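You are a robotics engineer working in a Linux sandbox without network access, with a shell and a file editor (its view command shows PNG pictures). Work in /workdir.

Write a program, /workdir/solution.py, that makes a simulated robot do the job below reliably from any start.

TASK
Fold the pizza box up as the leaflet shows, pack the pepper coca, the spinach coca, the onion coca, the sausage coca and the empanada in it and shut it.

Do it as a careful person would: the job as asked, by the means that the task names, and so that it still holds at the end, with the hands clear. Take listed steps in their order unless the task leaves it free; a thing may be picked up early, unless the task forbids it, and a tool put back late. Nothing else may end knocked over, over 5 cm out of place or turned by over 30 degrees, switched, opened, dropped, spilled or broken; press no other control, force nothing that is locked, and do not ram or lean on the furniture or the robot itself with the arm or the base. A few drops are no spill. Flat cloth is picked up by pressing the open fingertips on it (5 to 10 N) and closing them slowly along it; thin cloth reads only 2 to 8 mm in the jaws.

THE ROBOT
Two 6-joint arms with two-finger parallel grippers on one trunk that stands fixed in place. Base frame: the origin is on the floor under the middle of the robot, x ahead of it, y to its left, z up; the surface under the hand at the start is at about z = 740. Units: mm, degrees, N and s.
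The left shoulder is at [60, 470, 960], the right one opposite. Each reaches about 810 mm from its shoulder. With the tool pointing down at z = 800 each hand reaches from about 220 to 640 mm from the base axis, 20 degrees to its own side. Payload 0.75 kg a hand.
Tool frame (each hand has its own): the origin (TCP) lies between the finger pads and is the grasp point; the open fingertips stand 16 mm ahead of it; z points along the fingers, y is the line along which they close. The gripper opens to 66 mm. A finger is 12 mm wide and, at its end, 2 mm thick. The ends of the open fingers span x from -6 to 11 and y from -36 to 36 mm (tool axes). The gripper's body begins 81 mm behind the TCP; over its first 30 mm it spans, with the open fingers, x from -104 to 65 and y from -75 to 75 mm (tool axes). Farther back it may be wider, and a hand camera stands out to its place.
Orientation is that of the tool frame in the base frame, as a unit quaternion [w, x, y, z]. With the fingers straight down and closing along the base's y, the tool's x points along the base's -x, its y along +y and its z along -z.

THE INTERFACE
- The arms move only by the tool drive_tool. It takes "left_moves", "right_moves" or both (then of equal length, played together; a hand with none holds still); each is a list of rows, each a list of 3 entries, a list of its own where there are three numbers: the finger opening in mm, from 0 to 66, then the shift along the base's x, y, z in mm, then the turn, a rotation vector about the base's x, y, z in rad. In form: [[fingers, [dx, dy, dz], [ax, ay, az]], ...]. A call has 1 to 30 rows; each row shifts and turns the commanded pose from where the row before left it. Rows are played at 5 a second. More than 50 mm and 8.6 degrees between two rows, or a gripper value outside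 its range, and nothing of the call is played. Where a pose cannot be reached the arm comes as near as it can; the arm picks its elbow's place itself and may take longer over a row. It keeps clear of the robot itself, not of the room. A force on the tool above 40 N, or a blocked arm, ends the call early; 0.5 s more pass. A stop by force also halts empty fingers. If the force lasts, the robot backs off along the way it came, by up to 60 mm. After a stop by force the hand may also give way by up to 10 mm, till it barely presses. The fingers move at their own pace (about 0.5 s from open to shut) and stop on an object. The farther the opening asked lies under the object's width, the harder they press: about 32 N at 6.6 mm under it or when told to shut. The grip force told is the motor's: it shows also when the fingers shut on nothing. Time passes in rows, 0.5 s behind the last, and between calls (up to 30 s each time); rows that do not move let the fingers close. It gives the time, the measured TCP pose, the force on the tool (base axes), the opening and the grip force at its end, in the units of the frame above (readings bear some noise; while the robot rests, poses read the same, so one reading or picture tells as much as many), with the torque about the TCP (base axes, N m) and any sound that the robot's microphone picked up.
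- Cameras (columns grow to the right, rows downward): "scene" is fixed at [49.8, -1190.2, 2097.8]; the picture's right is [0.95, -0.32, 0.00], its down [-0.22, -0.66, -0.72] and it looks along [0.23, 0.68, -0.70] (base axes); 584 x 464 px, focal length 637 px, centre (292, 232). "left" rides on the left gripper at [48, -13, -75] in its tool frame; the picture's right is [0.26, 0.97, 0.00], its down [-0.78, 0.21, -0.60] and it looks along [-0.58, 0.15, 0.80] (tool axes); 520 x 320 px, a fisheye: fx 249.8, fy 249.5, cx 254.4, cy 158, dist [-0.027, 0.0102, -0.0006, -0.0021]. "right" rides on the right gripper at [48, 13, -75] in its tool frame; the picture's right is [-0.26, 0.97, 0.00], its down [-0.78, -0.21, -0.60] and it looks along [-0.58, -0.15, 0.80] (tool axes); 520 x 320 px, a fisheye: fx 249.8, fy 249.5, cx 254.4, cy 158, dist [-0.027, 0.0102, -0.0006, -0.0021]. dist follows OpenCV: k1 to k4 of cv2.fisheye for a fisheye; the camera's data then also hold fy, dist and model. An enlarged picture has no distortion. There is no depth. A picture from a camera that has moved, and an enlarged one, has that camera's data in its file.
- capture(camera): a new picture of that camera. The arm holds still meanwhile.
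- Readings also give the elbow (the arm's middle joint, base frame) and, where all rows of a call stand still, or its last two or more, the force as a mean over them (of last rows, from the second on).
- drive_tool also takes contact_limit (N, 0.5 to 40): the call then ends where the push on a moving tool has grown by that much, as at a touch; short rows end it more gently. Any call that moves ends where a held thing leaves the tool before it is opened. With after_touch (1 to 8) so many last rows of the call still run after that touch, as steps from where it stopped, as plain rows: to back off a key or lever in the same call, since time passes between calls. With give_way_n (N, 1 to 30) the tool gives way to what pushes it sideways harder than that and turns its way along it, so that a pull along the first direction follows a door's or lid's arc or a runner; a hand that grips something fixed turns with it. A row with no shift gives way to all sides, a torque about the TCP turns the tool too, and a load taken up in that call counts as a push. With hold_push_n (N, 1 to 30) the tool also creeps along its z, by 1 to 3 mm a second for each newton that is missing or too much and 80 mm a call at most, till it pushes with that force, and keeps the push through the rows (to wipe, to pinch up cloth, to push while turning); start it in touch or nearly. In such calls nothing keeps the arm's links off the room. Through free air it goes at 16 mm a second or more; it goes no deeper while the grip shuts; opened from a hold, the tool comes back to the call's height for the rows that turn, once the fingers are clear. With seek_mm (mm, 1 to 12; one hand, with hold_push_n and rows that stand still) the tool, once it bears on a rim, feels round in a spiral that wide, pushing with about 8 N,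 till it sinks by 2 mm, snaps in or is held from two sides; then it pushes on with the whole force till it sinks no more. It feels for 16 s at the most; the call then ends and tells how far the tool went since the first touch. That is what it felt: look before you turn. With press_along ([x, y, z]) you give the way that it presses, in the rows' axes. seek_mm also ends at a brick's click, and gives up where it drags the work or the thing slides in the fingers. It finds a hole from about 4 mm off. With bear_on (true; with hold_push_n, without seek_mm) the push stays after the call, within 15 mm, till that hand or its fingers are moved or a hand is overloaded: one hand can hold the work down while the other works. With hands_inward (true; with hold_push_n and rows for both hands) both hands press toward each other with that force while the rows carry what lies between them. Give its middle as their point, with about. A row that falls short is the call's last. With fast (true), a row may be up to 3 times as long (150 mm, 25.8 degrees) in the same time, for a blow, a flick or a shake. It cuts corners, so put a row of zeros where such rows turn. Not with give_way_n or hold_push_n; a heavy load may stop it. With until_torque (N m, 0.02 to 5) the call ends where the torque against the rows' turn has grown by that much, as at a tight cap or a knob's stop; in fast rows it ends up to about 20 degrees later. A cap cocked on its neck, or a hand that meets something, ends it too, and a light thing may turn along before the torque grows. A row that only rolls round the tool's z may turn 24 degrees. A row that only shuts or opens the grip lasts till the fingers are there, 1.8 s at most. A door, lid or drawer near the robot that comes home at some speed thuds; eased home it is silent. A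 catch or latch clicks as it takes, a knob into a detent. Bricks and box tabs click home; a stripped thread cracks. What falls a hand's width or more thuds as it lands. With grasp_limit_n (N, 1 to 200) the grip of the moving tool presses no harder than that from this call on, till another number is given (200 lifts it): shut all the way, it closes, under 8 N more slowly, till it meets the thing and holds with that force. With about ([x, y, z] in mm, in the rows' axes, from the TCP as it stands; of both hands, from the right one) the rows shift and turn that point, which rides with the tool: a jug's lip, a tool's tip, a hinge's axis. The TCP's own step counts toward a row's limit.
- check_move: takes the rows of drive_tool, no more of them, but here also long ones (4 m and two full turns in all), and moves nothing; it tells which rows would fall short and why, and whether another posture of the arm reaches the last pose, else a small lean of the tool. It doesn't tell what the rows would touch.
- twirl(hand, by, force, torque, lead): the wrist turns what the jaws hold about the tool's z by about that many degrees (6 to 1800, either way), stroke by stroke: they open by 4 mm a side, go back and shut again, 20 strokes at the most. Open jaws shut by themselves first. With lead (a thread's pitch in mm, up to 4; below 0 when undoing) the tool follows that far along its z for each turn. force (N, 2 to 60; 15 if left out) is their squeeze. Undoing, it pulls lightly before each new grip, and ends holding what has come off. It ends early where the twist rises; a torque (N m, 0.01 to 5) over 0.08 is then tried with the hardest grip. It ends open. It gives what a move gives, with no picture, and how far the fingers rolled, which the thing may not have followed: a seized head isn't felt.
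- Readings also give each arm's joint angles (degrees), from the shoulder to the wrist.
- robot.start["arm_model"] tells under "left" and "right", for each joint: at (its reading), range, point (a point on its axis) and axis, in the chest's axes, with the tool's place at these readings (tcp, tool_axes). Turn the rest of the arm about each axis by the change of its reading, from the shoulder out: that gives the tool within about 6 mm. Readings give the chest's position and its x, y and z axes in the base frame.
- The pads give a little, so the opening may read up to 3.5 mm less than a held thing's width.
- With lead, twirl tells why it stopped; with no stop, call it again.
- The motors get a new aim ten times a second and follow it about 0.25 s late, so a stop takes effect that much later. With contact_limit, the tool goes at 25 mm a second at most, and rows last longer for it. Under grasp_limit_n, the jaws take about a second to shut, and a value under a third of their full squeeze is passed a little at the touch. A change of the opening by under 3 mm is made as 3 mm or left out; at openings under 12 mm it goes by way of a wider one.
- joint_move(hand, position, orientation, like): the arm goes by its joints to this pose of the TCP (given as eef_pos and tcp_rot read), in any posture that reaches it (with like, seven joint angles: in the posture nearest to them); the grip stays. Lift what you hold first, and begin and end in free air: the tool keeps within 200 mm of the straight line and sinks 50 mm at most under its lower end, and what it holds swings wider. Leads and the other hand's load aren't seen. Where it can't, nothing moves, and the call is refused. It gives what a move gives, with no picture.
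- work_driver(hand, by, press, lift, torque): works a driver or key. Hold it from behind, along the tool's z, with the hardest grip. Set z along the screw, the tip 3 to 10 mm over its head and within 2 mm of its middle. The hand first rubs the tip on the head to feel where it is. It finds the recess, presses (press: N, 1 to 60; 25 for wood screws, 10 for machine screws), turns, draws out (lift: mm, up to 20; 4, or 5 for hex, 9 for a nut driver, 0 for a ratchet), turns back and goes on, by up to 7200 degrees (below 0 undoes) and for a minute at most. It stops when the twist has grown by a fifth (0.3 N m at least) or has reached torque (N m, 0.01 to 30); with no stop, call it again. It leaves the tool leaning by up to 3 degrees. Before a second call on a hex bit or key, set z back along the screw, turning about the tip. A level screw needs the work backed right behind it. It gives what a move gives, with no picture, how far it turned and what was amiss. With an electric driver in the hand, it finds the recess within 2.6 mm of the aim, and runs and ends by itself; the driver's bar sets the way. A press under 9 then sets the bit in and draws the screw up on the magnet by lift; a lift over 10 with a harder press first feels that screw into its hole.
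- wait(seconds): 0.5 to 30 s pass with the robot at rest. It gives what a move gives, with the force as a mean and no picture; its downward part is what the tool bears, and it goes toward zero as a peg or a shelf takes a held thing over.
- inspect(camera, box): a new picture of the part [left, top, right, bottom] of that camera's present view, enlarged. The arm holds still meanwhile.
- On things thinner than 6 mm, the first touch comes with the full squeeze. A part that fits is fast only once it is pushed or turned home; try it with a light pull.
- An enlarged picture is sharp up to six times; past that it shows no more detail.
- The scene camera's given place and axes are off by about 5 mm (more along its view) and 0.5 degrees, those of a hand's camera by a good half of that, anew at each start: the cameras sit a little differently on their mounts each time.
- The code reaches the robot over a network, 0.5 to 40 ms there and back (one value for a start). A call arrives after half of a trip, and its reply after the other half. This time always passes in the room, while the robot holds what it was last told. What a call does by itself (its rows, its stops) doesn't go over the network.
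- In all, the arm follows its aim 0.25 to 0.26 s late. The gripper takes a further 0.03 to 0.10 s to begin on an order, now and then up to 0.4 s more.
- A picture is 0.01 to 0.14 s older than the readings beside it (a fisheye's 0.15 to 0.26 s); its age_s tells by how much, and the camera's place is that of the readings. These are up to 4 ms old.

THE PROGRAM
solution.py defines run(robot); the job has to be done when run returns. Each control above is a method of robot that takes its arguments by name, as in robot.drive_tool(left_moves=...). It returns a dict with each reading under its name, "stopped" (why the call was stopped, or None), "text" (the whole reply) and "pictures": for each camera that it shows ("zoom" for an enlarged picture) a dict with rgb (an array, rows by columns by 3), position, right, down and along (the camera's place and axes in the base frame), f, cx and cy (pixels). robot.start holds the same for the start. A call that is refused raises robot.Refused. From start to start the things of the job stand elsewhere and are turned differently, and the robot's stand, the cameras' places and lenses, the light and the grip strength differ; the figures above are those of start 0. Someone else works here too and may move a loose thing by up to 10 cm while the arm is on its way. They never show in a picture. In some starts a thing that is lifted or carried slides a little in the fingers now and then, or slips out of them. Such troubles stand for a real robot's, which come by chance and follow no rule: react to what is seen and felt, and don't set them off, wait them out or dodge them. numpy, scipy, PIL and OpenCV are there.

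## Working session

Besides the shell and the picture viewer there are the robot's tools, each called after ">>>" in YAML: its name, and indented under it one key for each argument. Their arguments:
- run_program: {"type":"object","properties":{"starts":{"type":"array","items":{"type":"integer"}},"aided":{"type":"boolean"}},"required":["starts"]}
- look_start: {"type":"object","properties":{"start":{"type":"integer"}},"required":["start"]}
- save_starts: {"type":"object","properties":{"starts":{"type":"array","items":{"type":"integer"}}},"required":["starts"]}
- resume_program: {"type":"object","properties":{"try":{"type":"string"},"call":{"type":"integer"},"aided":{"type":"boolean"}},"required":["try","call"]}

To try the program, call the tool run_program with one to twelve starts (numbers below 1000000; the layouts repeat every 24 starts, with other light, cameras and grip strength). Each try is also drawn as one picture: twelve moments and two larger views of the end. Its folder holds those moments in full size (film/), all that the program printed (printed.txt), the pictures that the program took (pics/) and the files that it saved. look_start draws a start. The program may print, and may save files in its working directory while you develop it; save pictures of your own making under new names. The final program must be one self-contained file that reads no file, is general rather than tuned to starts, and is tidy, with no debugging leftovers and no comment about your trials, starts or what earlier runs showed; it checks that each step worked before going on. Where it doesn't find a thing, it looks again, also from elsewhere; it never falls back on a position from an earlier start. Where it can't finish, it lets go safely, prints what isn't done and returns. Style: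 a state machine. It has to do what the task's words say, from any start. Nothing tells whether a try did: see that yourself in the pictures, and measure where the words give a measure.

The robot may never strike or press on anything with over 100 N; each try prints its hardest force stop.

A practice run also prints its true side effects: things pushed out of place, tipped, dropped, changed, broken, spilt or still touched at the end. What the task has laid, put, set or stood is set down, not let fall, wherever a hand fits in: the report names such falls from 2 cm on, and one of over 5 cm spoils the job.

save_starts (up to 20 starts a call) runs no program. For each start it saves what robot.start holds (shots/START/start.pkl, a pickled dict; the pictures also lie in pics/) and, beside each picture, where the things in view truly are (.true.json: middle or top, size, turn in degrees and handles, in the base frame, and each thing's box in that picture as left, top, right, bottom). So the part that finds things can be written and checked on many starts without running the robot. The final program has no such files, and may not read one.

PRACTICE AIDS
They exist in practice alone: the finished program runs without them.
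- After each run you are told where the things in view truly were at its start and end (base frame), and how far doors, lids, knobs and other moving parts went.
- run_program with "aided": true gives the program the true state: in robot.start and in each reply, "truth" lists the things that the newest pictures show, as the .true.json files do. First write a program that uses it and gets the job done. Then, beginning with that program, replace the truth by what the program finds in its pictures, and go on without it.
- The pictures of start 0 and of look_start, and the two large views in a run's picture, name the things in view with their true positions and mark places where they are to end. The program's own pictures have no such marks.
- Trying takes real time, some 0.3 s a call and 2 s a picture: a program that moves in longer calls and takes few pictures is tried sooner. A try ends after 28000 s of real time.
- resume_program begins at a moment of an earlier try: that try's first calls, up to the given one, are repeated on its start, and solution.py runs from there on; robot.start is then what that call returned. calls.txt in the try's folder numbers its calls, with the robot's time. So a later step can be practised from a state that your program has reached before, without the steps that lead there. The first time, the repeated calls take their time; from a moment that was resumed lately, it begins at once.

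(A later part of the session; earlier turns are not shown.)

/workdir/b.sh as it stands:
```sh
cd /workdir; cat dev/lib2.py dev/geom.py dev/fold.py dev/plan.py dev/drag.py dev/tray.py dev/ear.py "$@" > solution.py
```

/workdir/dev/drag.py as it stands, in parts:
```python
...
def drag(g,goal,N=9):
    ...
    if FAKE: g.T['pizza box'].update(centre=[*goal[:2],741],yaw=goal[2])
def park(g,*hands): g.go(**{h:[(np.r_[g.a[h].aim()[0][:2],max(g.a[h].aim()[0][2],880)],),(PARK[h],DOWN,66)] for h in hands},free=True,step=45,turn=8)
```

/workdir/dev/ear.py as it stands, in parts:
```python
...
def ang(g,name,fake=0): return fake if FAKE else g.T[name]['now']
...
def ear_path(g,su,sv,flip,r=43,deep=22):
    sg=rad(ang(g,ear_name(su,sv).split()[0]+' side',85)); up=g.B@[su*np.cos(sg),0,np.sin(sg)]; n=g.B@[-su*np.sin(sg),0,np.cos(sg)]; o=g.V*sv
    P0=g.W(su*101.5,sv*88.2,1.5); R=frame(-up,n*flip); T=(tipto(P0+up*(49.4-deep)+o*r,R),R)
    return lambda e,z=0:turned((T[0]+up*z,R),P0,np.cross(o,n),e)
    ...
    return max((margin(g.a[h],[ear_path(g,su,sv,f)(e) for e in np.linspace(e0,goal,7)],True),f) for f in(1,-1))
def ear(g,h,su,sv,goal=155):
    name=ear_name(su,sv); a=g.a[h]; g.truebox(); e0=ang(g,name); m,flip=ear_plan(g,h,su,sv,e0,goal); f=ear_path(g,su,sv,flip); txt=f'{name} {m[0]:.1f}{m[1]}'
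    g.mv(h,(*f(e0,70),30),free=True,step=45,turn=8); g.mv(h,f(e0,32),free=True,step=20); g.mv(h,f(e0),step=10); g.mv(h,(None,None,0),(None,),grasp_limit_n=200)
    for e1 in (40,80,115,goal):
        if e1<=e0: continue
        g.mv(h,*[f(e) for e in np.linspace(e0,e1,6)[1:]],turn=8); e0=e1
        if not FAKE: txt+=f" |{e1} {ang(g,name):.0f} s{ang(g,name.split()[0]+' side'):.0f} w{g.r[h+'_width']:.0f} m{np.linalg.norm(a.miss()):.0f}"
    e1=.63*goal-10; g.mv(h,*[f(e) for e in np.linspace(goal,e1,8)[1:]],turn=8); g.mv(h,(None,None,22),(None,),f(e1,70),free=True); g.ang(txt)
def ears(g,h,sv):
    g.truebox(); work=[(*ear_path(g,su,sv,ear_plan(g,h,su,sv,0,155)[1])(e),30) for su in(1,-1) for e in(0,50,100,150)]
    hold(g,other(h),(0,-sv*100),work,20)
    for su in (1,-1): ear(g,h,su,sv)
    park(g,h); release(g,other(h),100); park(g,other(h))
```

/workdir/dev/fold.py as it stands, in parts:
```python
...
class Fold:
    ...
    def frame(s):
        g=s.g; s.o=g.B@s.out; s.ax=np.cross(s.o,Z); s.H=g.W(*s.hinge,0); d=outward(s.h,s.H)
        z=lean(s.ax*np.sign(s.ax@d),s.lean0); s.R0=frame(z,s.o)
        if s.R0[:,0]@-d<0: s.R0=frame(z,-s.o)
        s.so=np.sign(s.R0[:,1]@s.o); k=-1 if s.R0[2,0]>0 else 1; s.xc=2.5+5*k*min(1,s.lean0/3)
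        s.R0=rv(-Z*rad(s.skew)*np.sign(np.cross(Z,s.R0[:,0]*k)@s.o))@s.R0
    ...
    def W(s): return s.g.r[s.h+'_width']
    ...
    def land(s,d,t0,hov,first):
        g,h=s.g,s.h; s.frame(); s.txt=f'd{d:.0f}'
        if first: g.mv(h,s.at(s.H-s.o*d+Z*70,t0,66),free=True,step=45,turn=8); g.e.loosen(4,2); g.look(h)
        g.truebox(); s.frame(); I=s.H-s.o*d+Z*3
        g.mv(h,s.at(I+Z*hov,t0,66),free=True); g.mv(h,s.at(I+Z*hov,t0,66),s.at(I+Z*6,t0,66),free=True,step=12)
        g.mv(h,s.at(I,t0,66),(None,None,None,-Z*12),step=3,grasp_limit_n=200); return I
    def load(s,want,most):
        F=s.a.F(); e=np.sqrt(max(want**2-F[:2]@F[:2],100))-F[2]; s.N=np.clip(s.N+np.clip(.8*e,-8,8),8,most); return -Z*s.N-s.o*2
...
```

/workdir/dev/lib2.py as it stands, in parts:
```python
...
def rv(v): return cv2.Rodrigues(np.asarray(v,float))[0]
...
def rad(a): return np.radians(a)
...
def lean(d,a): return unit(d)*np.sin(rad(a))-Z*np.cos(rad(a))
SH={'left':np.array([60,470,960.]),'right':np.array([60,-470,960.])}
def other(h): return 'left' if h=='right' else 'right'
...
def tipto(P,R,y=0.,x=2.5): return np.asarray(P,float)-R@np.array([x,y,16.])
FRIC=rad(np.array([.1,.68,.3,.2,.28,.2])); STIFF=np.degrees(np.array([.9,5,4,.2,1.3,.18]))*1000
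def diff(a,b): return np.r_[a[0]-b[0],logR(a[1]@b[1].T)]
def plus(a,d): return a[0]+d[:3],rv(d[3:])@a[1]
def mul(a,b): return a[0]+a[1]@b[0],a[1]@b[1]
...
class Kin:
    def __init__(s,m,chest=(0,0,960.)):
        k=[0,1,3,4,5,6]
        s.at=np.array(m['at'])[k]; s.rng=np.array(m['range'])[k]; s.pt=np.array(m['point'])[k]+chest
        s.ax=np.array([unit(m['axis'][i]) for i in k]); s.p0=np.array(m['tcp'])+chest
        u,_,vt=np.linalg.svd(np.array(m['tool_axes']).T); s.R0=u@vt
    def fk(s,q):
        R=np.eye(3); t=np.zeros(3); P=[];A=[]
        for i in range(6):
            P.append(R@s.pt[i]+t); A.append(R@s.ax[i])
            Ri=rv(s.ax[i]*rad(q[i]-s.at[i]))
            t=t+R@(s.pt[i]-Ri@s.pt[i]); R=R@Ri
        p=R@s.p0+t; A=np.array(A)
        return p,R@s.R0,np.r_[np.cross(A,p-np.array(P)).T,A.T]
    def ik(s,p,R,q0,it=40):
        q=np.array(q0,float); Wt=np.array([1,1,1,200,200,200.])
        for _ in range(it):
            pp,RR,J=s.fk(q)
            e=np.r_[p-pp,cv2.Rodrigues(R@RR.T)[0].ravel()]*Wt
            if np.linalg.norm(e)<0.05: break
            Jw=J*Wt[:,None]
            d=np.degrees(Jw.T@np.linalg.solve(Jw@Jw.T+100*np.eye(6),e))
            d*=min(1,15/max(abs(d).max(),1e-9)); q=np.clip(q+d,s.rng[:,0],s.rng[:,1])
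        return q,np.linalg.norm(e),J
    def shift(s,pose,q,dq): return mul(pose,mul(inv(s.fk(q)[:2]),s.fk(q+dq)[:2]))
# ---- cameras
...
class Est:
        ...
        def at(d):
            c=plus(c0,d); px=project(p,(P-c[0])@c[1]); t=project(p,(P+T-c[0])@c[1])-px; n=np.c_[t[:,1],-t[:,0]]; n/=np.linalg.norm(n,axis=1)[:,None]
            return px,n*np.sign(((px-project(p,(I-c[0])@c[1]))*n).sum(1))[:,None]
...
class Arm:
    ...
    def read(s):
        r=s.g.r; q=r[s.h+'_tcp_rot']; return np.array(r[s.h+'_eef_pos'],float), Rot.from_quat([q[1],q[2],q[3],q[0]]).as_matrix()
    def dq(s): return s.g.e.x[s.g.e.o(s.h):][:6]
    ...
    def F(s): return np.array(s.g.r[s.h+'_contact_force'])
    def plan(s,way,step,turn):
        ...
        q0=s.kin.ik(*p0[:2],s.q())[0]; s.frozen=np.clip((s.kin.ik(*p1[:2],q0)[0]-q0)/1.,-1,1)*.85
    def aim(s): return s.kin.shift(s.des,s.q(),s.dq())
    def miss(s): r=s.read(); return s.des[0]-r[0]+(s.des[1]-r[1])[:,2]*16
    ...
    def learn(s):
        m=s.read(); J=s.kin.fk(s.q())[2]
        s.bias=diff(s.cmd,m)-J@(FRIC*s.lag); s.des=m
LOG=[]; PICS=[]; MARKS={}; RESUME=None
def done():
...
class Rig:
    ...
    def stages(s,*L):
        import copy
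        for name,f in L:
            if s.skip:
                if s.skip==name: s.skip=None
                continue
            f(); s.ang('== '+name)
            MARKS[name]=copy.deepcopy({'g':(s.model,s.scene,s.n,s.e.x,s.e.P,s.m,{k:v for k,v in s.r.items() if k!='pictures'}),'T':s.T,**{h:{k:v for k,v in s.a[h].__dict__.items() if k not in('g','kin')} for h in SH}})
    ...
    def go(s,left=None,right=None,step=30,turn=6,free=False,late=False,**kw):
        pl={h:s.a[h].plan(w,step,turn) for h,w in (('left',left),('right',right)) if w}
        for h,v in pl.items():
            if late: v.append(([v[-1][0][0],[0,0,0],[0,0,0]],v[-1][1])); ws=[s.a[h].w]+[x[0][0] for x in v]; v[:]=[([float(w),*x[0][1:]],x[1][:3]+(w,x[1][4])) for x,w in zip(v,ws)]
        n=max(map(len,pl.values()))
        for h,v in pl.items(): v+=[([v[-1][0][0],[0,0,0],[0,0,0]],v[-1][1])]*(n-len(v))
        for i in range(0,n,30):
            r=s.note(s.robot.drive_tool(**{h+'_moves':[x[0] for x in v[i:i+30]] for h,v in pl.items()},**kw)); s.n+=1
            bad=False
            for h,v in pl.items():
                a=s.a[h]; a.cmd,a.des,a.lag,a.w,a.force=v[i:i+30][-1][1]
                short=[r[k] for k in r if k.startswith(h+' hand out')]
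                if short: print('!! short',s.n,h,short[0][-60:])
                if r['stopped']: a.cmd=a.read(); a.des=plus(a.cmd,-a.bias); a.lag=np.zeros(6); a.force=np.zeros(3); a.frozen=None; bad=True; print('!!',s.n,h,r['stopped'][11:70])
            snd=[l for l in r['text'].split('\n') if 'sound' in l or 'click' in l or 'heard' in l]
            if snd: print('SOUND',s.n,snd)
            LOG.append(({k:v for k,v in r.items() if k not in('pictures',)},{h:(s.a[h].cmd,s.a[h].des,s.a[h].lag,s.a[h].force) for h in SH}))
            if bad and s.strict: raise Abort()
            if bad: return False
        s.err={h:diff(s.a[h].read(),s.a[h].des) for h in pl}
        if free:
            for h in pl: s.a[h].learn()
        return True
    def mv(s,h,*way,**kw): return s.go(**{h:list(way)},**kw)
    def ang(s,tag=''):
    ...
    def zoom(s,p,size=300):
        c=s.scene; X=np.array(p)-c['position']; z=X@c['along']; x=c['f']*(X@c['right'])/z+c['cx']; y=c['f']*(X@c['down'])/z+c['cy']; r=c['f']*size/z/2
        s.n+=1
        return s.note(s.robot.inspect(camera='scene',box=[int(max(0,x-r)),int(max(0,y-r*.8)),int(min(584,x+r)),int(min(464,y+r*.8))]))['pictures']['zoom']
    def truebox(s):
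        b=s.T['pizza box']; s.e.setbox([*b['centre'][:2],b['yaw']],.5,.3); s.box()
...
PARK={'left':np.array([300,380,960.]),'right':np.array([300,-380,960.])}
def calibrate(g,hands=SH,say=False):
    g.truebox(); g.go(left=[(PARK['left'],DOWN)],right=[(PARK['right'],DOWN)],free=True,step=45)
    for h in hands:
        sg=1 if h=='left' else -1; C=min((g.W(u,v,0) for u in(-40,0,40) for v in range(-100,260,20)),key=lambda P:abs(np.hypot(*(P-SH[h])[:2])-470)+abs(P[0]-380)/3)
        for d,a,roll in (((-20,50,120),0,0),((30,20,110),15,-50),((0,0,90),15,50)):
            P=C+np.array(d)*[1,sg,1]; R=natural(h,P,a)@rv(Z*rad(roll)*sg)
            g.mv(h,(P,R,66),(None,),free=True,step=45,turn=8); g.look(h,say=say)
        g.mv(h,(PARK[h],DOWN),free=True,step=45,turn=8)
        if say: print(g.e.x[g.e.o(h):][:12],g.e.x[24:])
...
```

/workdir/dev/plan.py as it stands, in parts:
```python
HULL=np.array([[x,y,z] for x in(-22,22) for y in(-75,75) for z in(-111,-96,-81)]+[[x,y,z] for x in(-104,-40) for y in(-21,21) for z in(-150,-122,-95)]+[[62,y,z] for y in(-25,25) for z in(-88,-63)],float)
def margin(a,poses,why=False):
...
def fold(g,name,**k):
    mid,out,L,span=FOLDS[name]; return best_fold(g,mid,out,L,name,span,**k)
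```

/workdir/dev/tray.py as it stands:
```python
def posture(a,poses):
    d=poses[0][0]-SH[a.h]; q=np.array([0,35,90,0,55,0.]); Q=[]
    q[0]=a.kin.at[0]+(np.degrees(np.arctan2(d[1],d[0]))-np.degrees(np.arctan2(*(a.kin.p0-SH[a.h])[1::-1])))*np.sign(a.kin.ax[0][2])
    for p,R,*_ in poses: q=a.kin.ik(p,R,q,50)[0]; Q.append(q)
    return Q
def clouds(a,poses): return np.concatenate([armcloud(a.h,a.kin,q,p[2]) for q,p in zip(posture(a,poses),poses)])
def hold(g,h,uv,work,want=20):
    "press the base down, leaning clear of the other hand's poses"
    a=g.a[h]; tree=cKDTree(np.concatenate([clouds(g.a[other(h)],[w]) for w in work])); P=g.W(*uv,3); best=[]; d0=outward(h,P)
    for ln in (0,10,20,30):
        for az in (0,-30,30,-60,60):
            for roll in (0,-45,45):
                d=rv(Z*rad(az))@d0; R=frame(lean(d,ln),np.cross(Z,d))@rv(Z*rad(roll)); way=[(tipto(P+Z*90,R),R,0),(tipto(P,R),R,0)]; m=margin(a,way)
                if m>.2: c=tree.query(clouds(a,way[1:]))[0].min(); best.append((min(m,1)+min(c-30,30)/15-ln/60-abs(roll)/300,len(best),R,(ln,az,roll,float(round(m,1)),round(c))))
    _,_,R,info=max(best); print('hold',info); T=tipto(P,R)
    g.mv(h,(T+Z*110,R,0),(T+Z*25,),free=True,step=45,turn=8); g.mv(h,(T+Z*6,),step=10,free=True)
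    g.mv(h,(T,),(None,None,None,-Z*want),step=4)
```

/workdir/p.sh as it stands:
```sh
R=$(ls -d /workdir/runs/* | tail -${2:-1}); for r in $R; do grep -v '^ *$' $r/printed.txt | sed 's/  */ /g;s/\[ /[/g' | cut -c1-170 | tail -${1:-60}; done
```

>>> resume_program:
  try: "051_start21"
  call: 183
  aided: true

```text
start 21: the program ran to its end; ended at 388 s after 59 calls; force stops 2, the hardest at 40 N; side effects: none; picture: runs/052_start21/film.png
truly, at the start (base frame, mm): pizza box middle [376.0, 18.0, 741.0], turned 171.0 degrees; pepper coca middle [400.0, 286.0, 760.0], turned -65.0 degrees; pizza box inside top [376.0, 17.0, 743.0], turned 171.0 degrees; spinach coca middle [473.0, 328.0, 760.0], turned -66.0 degrees; onion coca middle [547.0, 371.0, 760.0], turned -56.0 degrees; sausage coca middle [445.0, -457.0, 760.0], turned 99.0 degrees; empanada middle [361.0, -470.0, 760.0], turned 102.0 degrees; pizza box back wall middle [359.0, -98.0, 741.0], turned to -0.0 degrees (shut 90.0, open 0.0); pizza box lid middle [342.0, -208.0, 741.0], turned to 0.0 degrees (shut 90.0, open 0.0); pizza box right back ear middle [233.0, -78.0, 741.0], turned to 0.0 degrees (shut 90.0, open 0.0); pizza box right lid wing middle [226.0, -194.0, 741.0], turned to 0.0 degrees (shut 90.0, open 0.0); pizza box right front ear middle [268.0, 153.0, 741.0], turned to -0.0 degrees (shut 90.0, open 0.0); pizza box left back ear middle [485.0, -116.0, 741.0], turned to 0.0 degrees (shut 90.0, open 0.0); pizza box left lid wing middle [458.0, -229.0, 741.0], turned to 0.0 degrees (shut 90.0, open 0.0); pizza box front wall middle [394.0, 134.0, 741.0], turned to -0.0 degrees (shut 90.0, open 0.0); pizza box wall top middle [398.0, 163.0, 741.0],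 turned to -0.0 degrees (shut 90.0, open 0.0)
truly, at the end (base frame, mm): pizza box middle [397.0, 10.0, 742.0], turned 171.0 degrees; pepper coca middle [403.0, 288.0, 760.0], turned -65.0 degrees; pizza box inside top [397.0, 9.0, 743.0], turned 171.0 degrees; spinach coca middle [477.0, 331.0, 760.0], turned -66.0 degrees; onion coca middle [550.0, 374.0, 760.0], turned -56.0 degrees; sausage coca middle [445.0, -457.0, 760.0], turned 99.0 degrees; empanada middle [361.0, -470.0, 760.0], turned 102.0 degrees; pizza box lid flap middle [343.0, -322.0, 742.0], turned to 0.2 degrees (shut 90.0, open 0.0); serving board middle [403.0, -463.0, 745.0], turned 99.0 degrees; pizza box lid middle [361.0, -216.0, 741.0], turned to 0.1 degrees (shut 90.0, open 0.0); serving board middle [478.0, 332.0, 745.0], turned -59.0 degrees; pizza box right lid wing middle [245.0, -200.0, 742.0], turned to 0.4 degrees (shut 90.0, open 0.0); pizza box left lid wing middle [475.0, -238.0, 742.0], turned to 0.3 degrees (shut 90.0, open 0.0); pizza box inner wall middle [426.0, 183.0, 743.0], turned to 0.1 degrees (shut 90.0, open 0.0); pizza box right front ear middle [337.0, 121.0, 770.0], turned to 67.5 degrees (shut 90.0, open 0.0); pizza box wall top middle [421.0, 155.0, 742.0], turned to 0.3 degrees (shut 90.0, open 0.0)
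truly, parts that move: pizza box back wall turns from 90 (shut) to 0 (open) degrees: -0 at the start, -1.6 to 0.4 on the way, -0.6 at the end; pizza box lid turns from 90 (shut) to 0 (open) degrees: 0 at the start, -0.4 to 0.1 on the way, 0.1 at the end; pizza box right back ear turns from 90 (shut) to 0 (open) degrees: 0 at the start, -16.1 to 153.2 on the way, 78.8 at the end; pizza box right lid wing turns from 90 (shut) to 0 (open) degrees: 0 at the start, 0 to 0.4 on the way, 0.4 at the end; pizza box right front ear turns from 90 (shut) to 0 (open) degrees: -0 at the start, -15.9 to 151.1 on the way, 67.5 at the end; pizza box left back ear turns from 90 (shut) to 0 (open) degrees: 0 at the start, -28.5 to 154.5 on the way, 79.6 at the end; pizza box left lid wing turns from 90 (shut) to 0 (open) degrees: 0 at the start, 0 to 0.3 on the way, 0.3 at the end; pizza box front wall turns from 90 (shut) to 0 (open) degrees: -0 at the start, -0 to 1.3 on the way, 0.7 at the end
-0.2shoulder |40 40 s84 w2 m2 |80 79 s84 w2 m4 |115 115 s84 w2 m4 |155 154 s84 w2 m4 box 399 9 742 170  BW=-0.6 RFE=69.9 LBE=79.6 RS=92.1 LFE=-10.8 LS=84.3
242 == bears box 397 10 742 171  RFE=67.5
```

```bash
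cd /workdir && sh p.sh
```

```text
187 dragged box 397 5 741 170 RFE=-3.3 RS=81.9
188 fix [2.2 -1.3 -2.3] [2.1 0.4 0.2] box 397 5 741 170 RFE=-3.3 RS=81.9
189 up box 397 5 742 170 RFE=-3.3 RS=81.9
190 == place2 box 397 5 742 170 RFE=-3.3
hold (30, 60, -45, 1.4, 59)
203 right front ear 2.1roll5 |40 39 s80 w2 m2 |80 80 s80 w2 m1 |115 115 s80 w2 m2 |155 151 s78 w2 m4 box 398 6 741 170 RBE=-3.5 RFE=77.6 LBE=-11.2 RS=81.6 LS=83.5
!! short 204 left end (1 is at the shoulder); short by 7.0 mm and 3.0 degrees)
!! short 205 left nd (1 is at the shoulder); short by 13.0 mm and 3.0 degrees)
!! short 206 left nd (1 is at the shoulder); short by 10.0 mm and 1.0 degrees)
!! short 210 left end (1 is at the shoulder); short by 5.0 mm and 6.0 degrees)
!! short 211 left end (1 is at the shoulder); short by 7.0 mm and 7.0 degrees)
213 left front ear -672.6reach |40 -11 s84 w0 m35 |80 -11 s84 w0 m40 |115 -11 s84 w0 m46 |155 -11 s84 w0 m60 box 398 5 741 170 RBE=-3.5 LBE=-11.2 LFE=-10.8 LS=83.5
216 == fears box 399 7 741 170 RBE=-3.5 RFE=77.5
hold (20, -30, -45, 2.3, 67)
229 right back ear 0.5roll5 |40 40 s92 w2 m3 |80 80 s92 w2 m4 |115 115 s92 w2 m5 |155 153 s92 w2 m5 box 399 8 742 170 1 BW=-0.9 RBE=79.0 RFE=71.3 FW=0.6 RS=92.0 LFE=-10.8
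239 left back ear -0.2shoulder |40 40 s84 w2 m2 |80 79 s84 w2 m4 |115 115 s84 w2 m4 |155 154 s84 w2 m4 box 399 9 742 170 BW=-0.6 RFE=69.9 LBE=79.6 RS=92.1 LFE=-10.8 LS=84
242 == bears box 397 10 742 171 RFE=67.5
```

```bash
cd /workdir
ls runs/052_start21/film; python3 -c "
from PIL import Image
im=Image.open('runs/052_start21/film.png'); print(im.size)"
```

```text
00_39s.png
01_56s.png
02_81s.png
03_97s.png
04_114s.png
05_135s.png
06_171s.png
07_201s.png
08_237s.png
09_280s.png
10_348s.png
11_388s.png
(1280, 1000)
```

View /workdir/runs/052_start21/film.png

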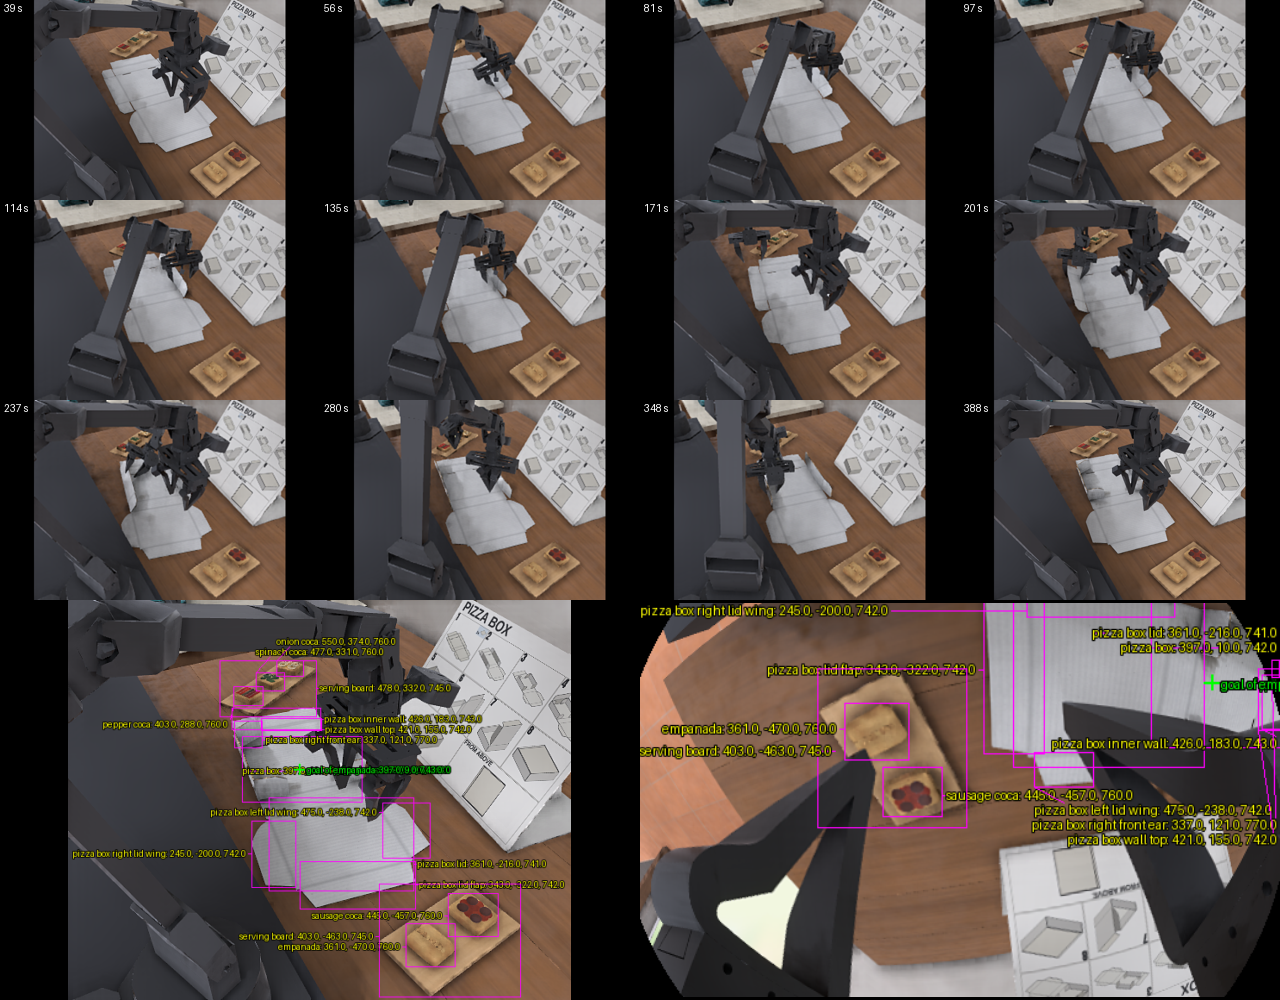

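```bash
cd /workdir && cat >> dev/tray.py <<'E'
def side_grip(g,su,v,flip,ln=0,deep=24):
    "the tool's pose, in the box's frame, that pinches a side wall from above"
    sg=rad(ang(g,('right' if su>0 else 'left')+' side',85)); up=np.array([su*np.cos(sg),0,np.sin(sg)]); n=np.array([-su*np.sin(sg),0,np.cos(sg)])
    R=frame(-up*np.cos(rad(ln))+Y*np.sin(rad(ln)),n*flip); return tipto(np.array([su*101.5,v,1.5])+up*(51.2-deep),R),R
def boxpose(b,z=0): return np.array([b[0],b[1],740.+z]),rv(Z*rad(b[2]))
def pinch(g,h,T,w=40):
    up=-T[1][:,2]; g.mv(h,(T[0]+up*90,T[1],w),(T[0]+up*35,),free=True,step=45,turn=8); g.mv(h,T,step=12); g.mv(h,(None,None,0),(None,),grasp_limit_n=200)
def unpinch(g,h,w=30):
    p,R=g.a[h].aim(); g.mv(h,(None,None,None,[0,0,0]),(None,None,w),(None,),(p-R[:,2]*80,),free=True)
def carry(g,goal):
    g.truebox(); b0=g.e.x[24:].copy(); goal=np.array(goal,float); goal[2]=b0[2]+(goal[2]-b0[2]+180)%360-180; best=[]
    for h in SH:
        for su in(1,-1):
            for flip in(1,-1):
                T=side_grip(g,su,40,flip); best.append((margin(g.a[h],[mul(boxpose(b),T) for b in(b0,goal)]),len(best),h,T))
    m,_,h,T=max(best); pinch(g,h,mul(boxpose(b0),T)); g.mv(h,mul(boxpose(b0,3),T),mul(boxpose(goal,3),T),mul(boxpose(goal),T),step=12,turn=3); g.ang(f'carried {h} {m:.1f} {g.a[h].miss()}'); unpinch(g,h); park(g,h)
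E
python3 - <<'E'
s=open('/workdir/dev/ear.py').read()
s=s.replace("def ear(g,h,su,sv,goal=155):","def ear(g,h,su,sv,goal=155,deep=22):").replace("f=ear_path(g,su,sv,flip); txt","f=ear_path(g,su,sv,flip,43-(22-deep)/3,deep); txt")
s=s.replace("def ears(g,h,sv):","def ears(g,h,sv,goal=155,deep=22):").replace("hold(g,other(h),(0,-sv*100),work,20)","hold(g,other(h),(0,-sv*140),work,20)").replace("ear(g,h,su,sv)\n","ear(g,h,su,sv,goal,deep)\n")
open('/workdir/dev/ear.py','w').write(s)
E
cat > dev/e26.py <<'E'
def main(g,robot):
    g.stages(('bears',0),('place3',lambda:carry(g,(362,15,180))),('fears2',lambda:ears(g,'left',-1,158,18)),('bears2',lambda:ears(g,'right',1,170,13)))
    print(' '*700)
RESUME=('052_start21','bears')
E
sh b.sh dev/e26.py
```

```text
(no output)
```

>>> resume_program:
  try: "052_start21"
  call: 242
  aided: true

```text
start 21: the program ran to its end; ended at 493 s after 56 calls; force stops 0; side effects: none; picture: runs/053_start21/film.png
truly, at the start (base frame, mm): pizza box middle [376.0, 18.0, 741.0], turned 171.0 degrees; pepper coca middle [400.0, 286.0, 760.0], turned -65.0 degrees; pizza box inside top [376.0, 17.0, 743.0], turned 171.0 degrees; spinach coca middle [473.0, 328.0, 760.0], turned -66.0 degrees; onion coca middle [547.0, 371.0, 760.0], turned -56.0 degrees; sausage coca middle [445.0, -457.0, 760.0], turned 99.0 degrees; empanada middle [361.0, -470.0, 760.0], turned 102.0 degrees; pizza box back wall middle [359.0, -98.0, 741.0], turned to -0.0 degrees (shut 90.0, open 0.0); pizza box lid middle [342.0, -208.0, 741.0], turned to 0.0 degrees (shut 90.0, open 0.0); pizza box right back ear middle [233.0, -78.0, 741.0], turned to 0.0 degrees (shut 90.0, open 0.0); pizza box right lid wing middle [226.0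, -194.0, 741.0], turned to 0.0 degrees (shut 90.0, open 0.0); pizza box right front ear middle [268.0, 153.0, 741.0], turned to -0.0 degrees (shut 90.0, open 0.0); pizza box left back ear middle [485.0, -116.0, 741.0], turned to 0.0 degrees (shut 90.0, open 0.0); pizza box left lid wing middle [458.0, -229.0, 741.0], turned to 0.0 degrees (shut 90.0, open 0.0); pizza box front wall middle [394.0, 134.0, 741.0], turned to -0.0 degrees (shut 90.0, open 0.0); pizza box wall top middle [398.0, 163.0, 741.0], turned to -0.0 degrees (shut 90.0, open 0.0)
truly, at the end (base frame, mm): pizza box middle [353.0, 23.0, 741.0], turned -177.0 degrees; pepper coca middle [402.0, 293.0, 760.0], turned -66.0 degrees; pizza box inside top [353.0, 21.0, 743.0], turned -177.0 degrees; spinach coca middle [476.0, 334.0, 760.0], turned -67.0 degrees; onion coca middle [550.0, 375.0, 760.0], turned -57.0 degrees; sausage coca middle [445.0, -457.0, 760.0], turned 99.0 degrees; empanada middle [361.0, -470.0, 760.0], turned 102.0 degrees; pizza box inner wall middle [344.0, 197.0, 742.0], turned to 0.9 degrees (shut 90.0, open 0.0); pizza box wall top middle [345.0, 169.0, 742.0], turned to 0.8 degrees (shut 90.0, open 0.0); pizza box front wall middle [347.0, 140.0, 742.0], turned to 0.0 degrees (shut 90.0, open 0.0); pizza box left front ear middle [450.0, 145.0, 767.0], turned to 0.7 degrees (shut 90.0, open 0.0); pizza box right front ear middle [272.0, 111.0, 771.0], turned to 82.2 degrees (shut 90.0, open 0.0); serving board middle [477.0, 335.0, 745.0], turned -61.0 degrees; pizza box lid flap middle [370.0, -314.0, 742.0], turned to 0.3 degrees (shut 90.0, open 0.0); pizza box left side middle [457.0, 28.0, 767.0], turned to 84.9 degrees (shut 90.0, open 0.0); serving board middle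 [403.0, -463.0, 745.0], turned 99.0 degrees
truly, parts that move: pizza box back wall turns from 90 (shut) to 0 (open) degrees: -0 at the start, -2.3 to 0.2 on the way, 0 at the end; pizza box lid turns from 90 (shut) to 0 (open) degrees: 0 at the start, -0.1 to 0.3 on the way, -0 at the end; pizza box right back ear turns from 90 (shut) to 0 (open) degrees: 0 at the start, -3.5 to 162.9 on the way, 86.8 at the end; pizza box right lid wing turns from 90 (shut) to 0 (open) degrees: 0 at the start, 0 to 0.4 on the way, 0.4 at the end; pizza box right front ear turns from 90 (shut) to 0 (open) degrees: -0 at the start, -3.6 to 154.4 on the way, 82.2 at the end; pizza box left back ear turns from 90 (shut) to 0 (open) degrees: 0 at the start, -12 to 160.3 on the way, 85.7 at the end; pizza box left lid wing turns from 90 (shut) to 0 (open) degrees: 0 at the start, 0 to 0.3 on the way, 0.3 at the end; pizza box front wall turns from 90 (shut) to 0 (open) degrees: -0 at the start, -2.2 to 1.3 on the way, 0 at the end
shoulder); short by 13.0 mm and 3.0 degrees)
!! short 298 left ould meet the robot's body; short by 8.0 mm and 8.0 degrees)
298 == bears2 box 353 23 741 -177  RFE=82.2 WT=0.8 IW=0.9 LFE=0.7 LS=84.9
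```

```bash
cd /workdir && sh p.sh
```

```text
246 carried right 2.4 [0.3 -0.3 2.2] box 364 16 741 180 RBE=78.8 RFE=67.5 LBE=79.5 FW=0.6 RS=82.5 LS=84.3
248 == place3 box 364 16 741 180 RFE=67.5
hold (0, -60, 45, 4.1, 63)
260 right front ear 3.5platform |80 70 s92 w4 m17 |115 99 s92 w4 m21 |158 154 s92 w4 m15 box 364 17 741 180 RBE=78.7 RFE=82.3 LBE=79.5 RS=82.7
!! short 261 left at pose from this posture; short by 11.0 mm and 6.0 degrees)
!! short 262 left hat pose from this posture; short by 5.0 mm and 6.0 degrees)
!! short 266 left end (1 is at the shoulder); short by 4.0 mm and 4.0 degrees)
!! short 267 left end (1 is at the shoulder); short by 5.0 mm and 7.0 degrees)
!! short 268 left end (1 is at the shoulder); short by 4.0 mm and 4.0 degrees)
270 left front ear 1.6shoulder |40 1 s85 w0 m15 |80 1 s85 w0 m25 |115 1 s85 w0 m45 |158 1 s85 w0 m69 box 362 17 741 -179 RBE=78.7 LBE=79.4 LFE=0.7
!! short 271 left nd (1 is at the shoulder); short by 16.0 mm and 7.0 degrees)
273 == fears2 box 362 17 742 -179 RFE=82.2
hold (0, 60, -45, 4.0, 63)
!! short 274 left nd (1 is at the shoulder); short by 12.0 mm and 8.0 degrees)
!! short 275 left ould meet the robot's body; short by 6.0 mm and 0.0 degrees)
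!! short 276 left ould meet the robot's body; short by 3.0 mm and 0.0 degrees)
!! short 277 left ould meet the robot's body; short by 4.0 mm and 0.0 degrees)
286 right back ear 2.7platform |80 80 s83 w2 m3 |115 114 s84 w2 m5 |170 163 s84 w2 m7 box 359 18 741 -176 RBE=86.9 RFE=82.2 LBE=79.4 RS=82.7 LFE=0.7
!! short 293 right end (1 is at the shoulder); short by 5.0 mm and 5.0 degrees)
295 left back ear -401.7reach |80 80 s85 w2 m2 |115 115 s86 w2 m3 |170 160 s84 w2 m23 box 353 23 741 -177 RBE=86.8 RFE=82.2 LBE=85.7 WT=0.8 IW=0.9 LFE=0.7 LS=84.9
!! short 297 left nd (1 is at the shoulder); short by 13.0 mm and 3.0 degrees)
!! short 298 left ould meet the robot's body; short by 8.0 mm and 8.0 degrees)
298 == bears2 box 353 23 741 -177 RFE=82.2 WT=0.8 IW=0.9 LFE=0.7 LS=84.9
```

```bash
cd /workdir && cat > dev/lg.py <<'E'
import pickle,sys,glob,numpy as np
exec(open('dev/lib2.py').read())
d=sorted(glob.glob('runs/*'))[-1] if len(sys.argv)<5 else 'runs/'+sys.argv[4]
L,P=pickle.load(open(d+'/log.pkl','rb')); h=sys.argv[1]
for i,(r,c) in enumerate(L):
    q=np.array(r[h+'_joint angles'])[[0,1,3,4,5,6]]
    if int(sys.argv[2])<=i<int(sys.argv[3]):
        k=r[h+'_tcp_rot']; R=Rot.from_quat([*k[1:],k[0]]).as_matrix(); e=diff(c[h][1],(np.array(r[h+'_eef_pos']),R))
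        print(i,np.round(r[h+'_eef_pos']),'miss',e[:3].round(),np.degrees(e[3:]).round(),'F',np.round(r[h+'_contact_force']),'q',q.round(),'w',r[h+'_width'],r[h+'_grip_force'],'STOP' if r['stopped'] else '')
E
python3 dev/lg.py left 8 22 | sed 's/  */ /g;s/\. / /g;s/\.\]/]/g'
```

```text
8 [294 372 969] miss [ 2 0 -0] [ 0 -0 0] F [ 2 0 -2] q [ -4 -22 138 39 66 -26] w 65.5 0.1 
9 [287 130 857] miss [ 1 -4 6] [ 11 -29 20] F [-3 3 0] q [45 28 95 24 72 39] w 29.7 0.1 
10 [294 128 822] miss [-0 -2 3] [-25 -24 10] F [-3 6 1] q [56 44 74 -1 93 70] w 29.7 0.0 
11 [298 122 805] miss [ -0 4 -12] [-33 10 -1] F [ 0 -2 1] q [ 68 43 83 -26 82 102] w 29.7 0.0 
12 [299 123 805] miss [ -1 4 -12] [-33 10 -1] F [-1 4 2] q [ 68 43 83 -27 82 102] w 4.4 22.0 
13 [307 121 799] miss [-6 -4 -6] [-32 12 -1] F [ 1 0 10] q [ 67 44 83 -28 80 90] w 3.9 21.4 
14 [309 98 797] miss [-11 -7 -4] [-24 17 1] F [ 1 2 10] q [ 69 42 85 -31 72 59] w 4.1 21.8 
15 [283 65 796] miss [-8 4 -7] [-12 16 3] F [ 3 -7 8] q [ 71 38 90 -28 60 18] w 3.7 22.3 
16 [303 109 806] miss [ -2 1 -12] [-29 15 1] F [-2 7 2] q [ 69 42 84 -30 78 82] w 3.0 22.4 
17 [293 108 863] miss [-1 1 -0] [-30 15 1] F [ 0 -1 -4] q [ 70 36 83 -29 85 79] w 22.1 0.1 
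18 [444 140 853] miss [40 8 5] [ 26 36 -17] F [ 0 -0 -0] q [ 42 21 114 -31 6 -13] w 30.1 0.1 
19 [443 139 854] miss [ 37 9 -33] [ 26 36 -16] F [-0 1 -0] q [ 42 21 113 -24 5 -20] w 30.1 0.0 
20 [486 146 809] miss [ -9 2 -20] [35 -6 3] F [-1 1 12] q [ 24 48 73 44 66 -102] w 30.6 1.0 
21 [488 145 812] miss [-11 3 -23] [35 -6 2] F [ 4 -2 13] q [ 24 48 73 44 66 -101] w 0.0 16.8 
```

```bash
cd /workdir
python3 - <<'E'
import pickle
exec(open('dev/lib2.py').read())
np.set_printoptions(precision=3)
for st in (0,7):
  S=pickle.load(open(f'shots/{st}/start.pkl','rb'))
  for h in SH:
    m=S['arm_model'][h]; k=Kin(m)
    R=np.eye(3); t=np.zeros(3)
    print(st,h,S['chest position'])
    for i in range(6):
        if h=='left' or i==0: print(np.round(R@k.pt[i]+t,1),np.round(R@k.ax[i],3),k.rng[i])
        Ri=rv(k.ax[i]*rad(-k.at[i])); t=t+R@(k.pt[i]-Ri@k.pt[i]); R=R@Ri
    print(np.round(R@k.p0+t,1),np.round(R@k.R0,2).tolist())
E
```

```text
0 left [-0.1, -0.1, 960.0]
[ 60. 470. 912.] [ 0.  0. -1.] [-175.  175.]
[ 60. 470. 960.] [0. 1. 0.] [-104.   70.]
[ 119.6  470.  1260. ] [0. 1. 0.] [  2. 178.]
[ 119.6  470.  1460. ] [ 0.  0. -1.] [-175.  175.]
[ 119.6  470.1 1560. ] [ 0.  1. -0.] [-105.  126.]
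[ 119.6  470.  1664.7] [ 0. -0. -1.] [-175.  175.]
[ 119.5  470.  1759.7] [[1.0, 0.0, -0.0], [-0.0, 1.0, 0.0], [0.0, -0.0, 1.0]]
0 right [-0.1, -0.1, 960.0]
[  60.  -470.   911.9] [0. 0. 1.] [-175.  175.]
[ 119.5 -470.  1759.7] [[1.0, -0.0, -0.0], [0.0, 1.0, -0.0], [0.0, 0.0, 1.0]]
7 left [0.0, 0.1, 959.9]
[ 60. 470. 912.] [ 0.  0. -1.] [-175.  175.]
[ 60. 470. 960.] [-0.  1.  0.] [-104.   70.]
[ 119.6  470.  1260. ] [-0.  1. -0.] [  2. 178.]
[ 119.6  470.  1459.9] [ 0.  0. -1.] [-175.  175.]
[ 119.6  470.  1560. ] [-0.  1. -0.] [-105.  126.]
[ 119.5  470.  1664.7] [ 0.  0. -1.] [-175.  175.]
[ 119.4  470.  1759.7] [[1.0, 0.0, -0.0], [-0.0, 1.0, -0.0], [0.0, 0.0, 1.0]]
7 right [0.0, 0.1, 959.9]
[  60. -470.  912.] [0. 0. 1.] [-175.  175.]
[ 119.5 -470.1 1759.7] [[1.0, -0.0, -0.0], [0.0, 1.0, -0.0], [0.0, 0.0, 1.0]]
```

```bash
cd /workdir && python3 - <<'E'
s=open('dev/lib2.py').read()
a=s.index("    def ik(s,p,R,q0"); b=s.index("    def shift(")
s=s[:a]+'''    def solve(s,p,R,q0=None):
        "joint angles for a pose, and how far the wrist is beyond reach"
        w=p-199.7*R[:,2]-s.sh; r=np.hypot(w[0],w[1]); c=(r*r+w[2]**2-305.86**2-9e4)/(600*305.86); d=np.arccos(np.clip(c,-1,1))
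        yaw=np.arctan2(w[1],w[0]); up=np.arctan2(r,w[2])-np.arctan2(300*np.sin(d),305.86+300*np.cos(d))
        M=(rv(Z*yaw)@rv(Y*(up+d))).T@R; a,b,e=np.arctan2(M[1,2],M[0,2]),np.arccos(np.clip(M[2,2],-1,1)),np.arctan2(M[2,1],-M[2,0])
        q=np.degrees([yaw,up-.1961,d+.1961,a,b,e])*s.sign
        if q0 is not None:
            Q=np.array([q,q*[1,1,1,1,-1,1]+[0,0,0,180,0,180]]); Q=q0+(Q-q0+180)%360-180; q=Q[abs(Q-q0).sum(1).argmin()]
        return q,max(0,np.hypot(r,w[2])-605.8)
    def ik(s,p,R,q0,it=0):
        q,e=s.solve(p,R,np.array(q0,float)); return q,e+np.maximum(np.maximum(s.rng[:,0]-q,q-s.rng[:,1]),0).sum()*4,s.fk(q)[2]
'''+s[b:]
s=s.replace("s.R0=u@vt\n","s.R0=u@vt\n        s.sh=np.array([60,470*np.sign(s.pt[0][1]),960.]); s.sign=np.ones(6); J=s.fk(np.zeros(6))[2][3:]; s.sign=np.sign(J[1]+J[2])\n",1)
s=s.replace("if short: print('!! short',s.n,h,short[0][-60:])","if short: print('!! short',s.n,h,short[0][-60:]); d=diff(a.cmd,a.des); a.des=a.read(); a.cmd=plus(a.des,d)")
s=s.replace("    def aim(s):",'''    def route(s,p,R,w=None,over=0):
        "waypoints to a pose that turn the joints the way their ranges allow"
        p0,R0=s.aim(); q0=s.kin.solve(p0,R0,s.q())[0]; q1=s.kin.solve(p,R)[0]; n=int(abs(q1-q0).max()/20)+1; z=max(p0[2],p[2],over); way=[(np.r_[p0[:2],z],None,w)] if z>p0[2]+3 else []
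        return way+[(np.r_[(p0+(p-p0)*k/n)[:2],z],s.kin.fk(q0+(q1-q0)*k/n)[1],w) for k in range(1,n+1)]+[(p,R,w)]
    def aim(s):''')
s=s.replace("    def mv(s,h,*way","    def fly(s,h,p,R,w=None,over=0): return s.mv(h,*s.a[h].route(p,R,w,over),free=True,step=45,turn=8)\n    def mv(s,h,*way")
s=s.replace("s.bias=diff(s.cmd,m)-J@(FRIC*s.lag); s.des=m","s.bias=diff(s.cmd,m)-J@(FRIC*s.lag); s.des=m\n        if np.linalg.norm(s.bias[3:])>rad(6): print('resync',s.h,s.bias[:3],np.degrees(s.bias[3:])); s.bias=np.zeros(6); s.cmd=plus(m,J@(FRIC*s.lag))")
s=s.replace("g.mv(h,(P,R,66),(None,),free=True,step=45,turn=8); g.look","g.fly(h,P,R,66); g.mv(h,(None,),free=True); g.look").replace("g.mv(h,(PARK[h],DOWN),free=True,step=45,turn=8)","g.fly(h,PARK[h],DOWN)")
open('dev/lib2.py','w').write(s)
s=open('dev/plan.py').read()
a=s.index("    d=poses[0][0]-SH"); b=s.index("        gap=")
s=s[:a]+'''    q=None; M=[]
    for p,R,*_ in poses:
        q,e=a.kin.solve(p,R,q); r=q-a.dq(); P=HULL@R.T+p
'''+s[b:]
open('dev/plan.py','w').write(s)
s=open('dev/tray.py').read()
a=s.index("    d=poses[0][0]-SH"); b=s.index("def clouds")
s=s[:a]+"    return [a.kin.solve(p,R)[0] for p,R,*_ in poses]\n"+s[b:]
s=s.replace("g.mv(h,(T+Z*110,R,0),(T+Z*25,),free=True,step=45,turn=8)","g.fly(h,T+Z*110,R,0); g.mv(h,(T+Z*25,),free=True,step=45)")
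s=s.replace("g.mv(h,(T[0]+up*90,T[1],w),(T[0]+up*35,),free=True,step=45,turn=8)","g.fly(h,T[0]+up*90,T[1],w); g.mv(h,(T[0]+up*35,),free=True)")
open('dev/tray.py','w').write(s)
s=open('dev/ear.py').read()
s=s.replace("g.mv(h,(*f(e0,70),30),free=True,step=45,turn=8)","g.fly(h,*f(e0,70),30)")
open('dev/ear.py','w').write(s)
s=open('dev/fold.py').read()
s=s.replace("g.mv(h,s.at(s.H-s.o*d+Z*70,t0,66),free=True,step=45,turn=8)","g.fly(h,*s.at(s.H-s.o*d+Z*70,t0,66)[:3])")
open('dev/fold.py','w').write(s)
s=open('dev/drag.py').read()
s=s[:s.index("def park")]+"def park(g,*hands): g.go(**{h:g.a[h].route(PARK[h],DOWN,66) for h in hands},free=True,step=45,turn=8)\n"
open('dev/drag.py','w').write(s)
E
python3 - <<'E'
import pickle
exec(open('/workdir/dev/lib2.py').read())
S=pickle.load(open(f'/workdir/shots/3/start.pkl','rb'))
for h in SH:
    k=Kin(S['arm_model'][h]); print(k.sign)
    for q in ([20,30,80,40,50,-120],[-20,10,100,-60,30,160]): print(k.solve(*k.fk(np.array(q,float))[:2]))
E
cat > dev/front.py <<'E'
def front(g,h):
    H=other(h); g.truebox(); a=g.a[h]; b=boxpose(g.e.x[24:]); best=[]
    def tool(v,z,t,w,k,flip):
        "k=-1: the outer fingertip is at (v, z), k=1: the inner one; t tilts the hand outward"
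        R=frame(lean(Y,t),Y*flip); return (*mul(b,(tipto([0,v-91.5,z],R,k*flip*w/2),R)),w)
    arc=lambda th,r:(-r*np.cos(rad(th)),1.5+r*np.sin(rad(th)))
    def ways(f):
        up=[tool(*arc(th,r),35,60,-1,f) for th,r in ((12,90),(25,86),(40,84),(55,84),(70,84),(85,86),(100,86))]+[tool(30,76,32,60,-1,f),tool(38,64,28,60,-1,f)]
        swap=[tool(38,64,28,w,-1,f) for w in (45,30,15,0)]+[tool(38,62,t,w,1,f) for t,w in((22,15),(15,30),(8,45),(4,60))]
        down=[tool(7+40*np.cos(rad(e))+3*np.sin(rad(e)),53-40*np.sin(rad(e))+3*np.cos(rad(e)),0,w,1,f) for e,w in((0,62),(15,60),(30,54),(45,44),(60,33),(75,22),(90,10))]
        return up,swap,down
    m,f=max((margin(a,sum(ways(f),[]),True),f) for f in(1,-1)); up,swap,down=ways(f); tree=cKDTree(np.concatenate([clouds(a,[w]) for w in(up[-1],down[0],down[-1])]))
    for su in(1,-1):
        for flip in(1,-1):
            for ln in(0,-10,-20):
                T=mul(b,side_grip(g,su,50,flip,ln)); k=margin(g.a[H],[T,(T[0]+Z*45,T[1])]); c=tree.query(clouds(g.a[H],[(*T,0)]))[0].min(); best.append((min(k,1)+min(c-30,30)/15+ln/60,len(best),T,(su,flip,ln,round(k,1),round(c))))
    _,_,T,info=max(best); print('front',m,info)
    g.fly(h,*tool(-125,70,35,60,-1,f)); g.mv(h,tool(-120,14,35,60,-1,f),free=True); g.mv(h,tool(-118,4,35,60,-1,f),step=6)
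    pinch(g,H,T); g.mv(H,(T[0]+Z*45,),step=12); g.ang(f"lifted IW z {g.T['inner wall']['centre'][2]}")
    g.mv(h,tool(-93,4,35,60,-1,f),step=8); g.mv(H,T,(None,None,None,-Z*10),step=12); g.ang('under')
    for part,late in ((up[:3],0),(up[3:6],0),(up[6:],0),(swap,1),(down[:3],1),(down[3:5],1),(down[5:],1)):
        g.mv(h,*part,step=12,late=late); g.ang(f"{a.miss()} w{g.r[h+'_width']:.0f} F{a.F()}")
    g.mv(h,(None,None,0),(None,),(None,)); g.ang(f"shut w{g.r[h+'_width']:.1f}"); g.zoom(g.W(0,-60,30),300)
    g.mv(h,(None,None,50),(None,),(None,)); g.ang('open'); g.mv(h,(a.aim()[0]+Z*80,),free=True); unpinch(g,H); park(g,*SH)
E
sed -i 's#dev/ear.py#dev/ear.py dev/front.py#' b.sh
cat > dev/e26.py <<'E'
def main(g,robot):
    def fix():
        for h in SH: g.a[h].learn()
        park(g,*SH); park(g,*SH)
    g.stages(('place3',0),('fix',fix),('fears2',lambda:ears(g,'left',-1,158,18)),('bears2',lambda:ears(g,'right',1,168,13)),('front',lambda:front(g,'left')))
    print(' '*700)
RESUME=('053_start21','place3')
E
sh b.sh dev/e26.py
```

```text
[-1.  1.  1. -1.  1. -1.]
(array([  20.,   30.,   80.,   40.,   50., -120.]), 0)
(array([-20. ,  10. , 100. , -60.1,  30. , 160.1]), 0)
[1. 1. 1. 1. 1. 1.]
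(array([  20. ,   30. ,   80. ,   40.1,   50. , -120. ]), 0)
(array([-20. ,  10. ,  99.9, -60. ,  30.1, 160. ]), 0)
```

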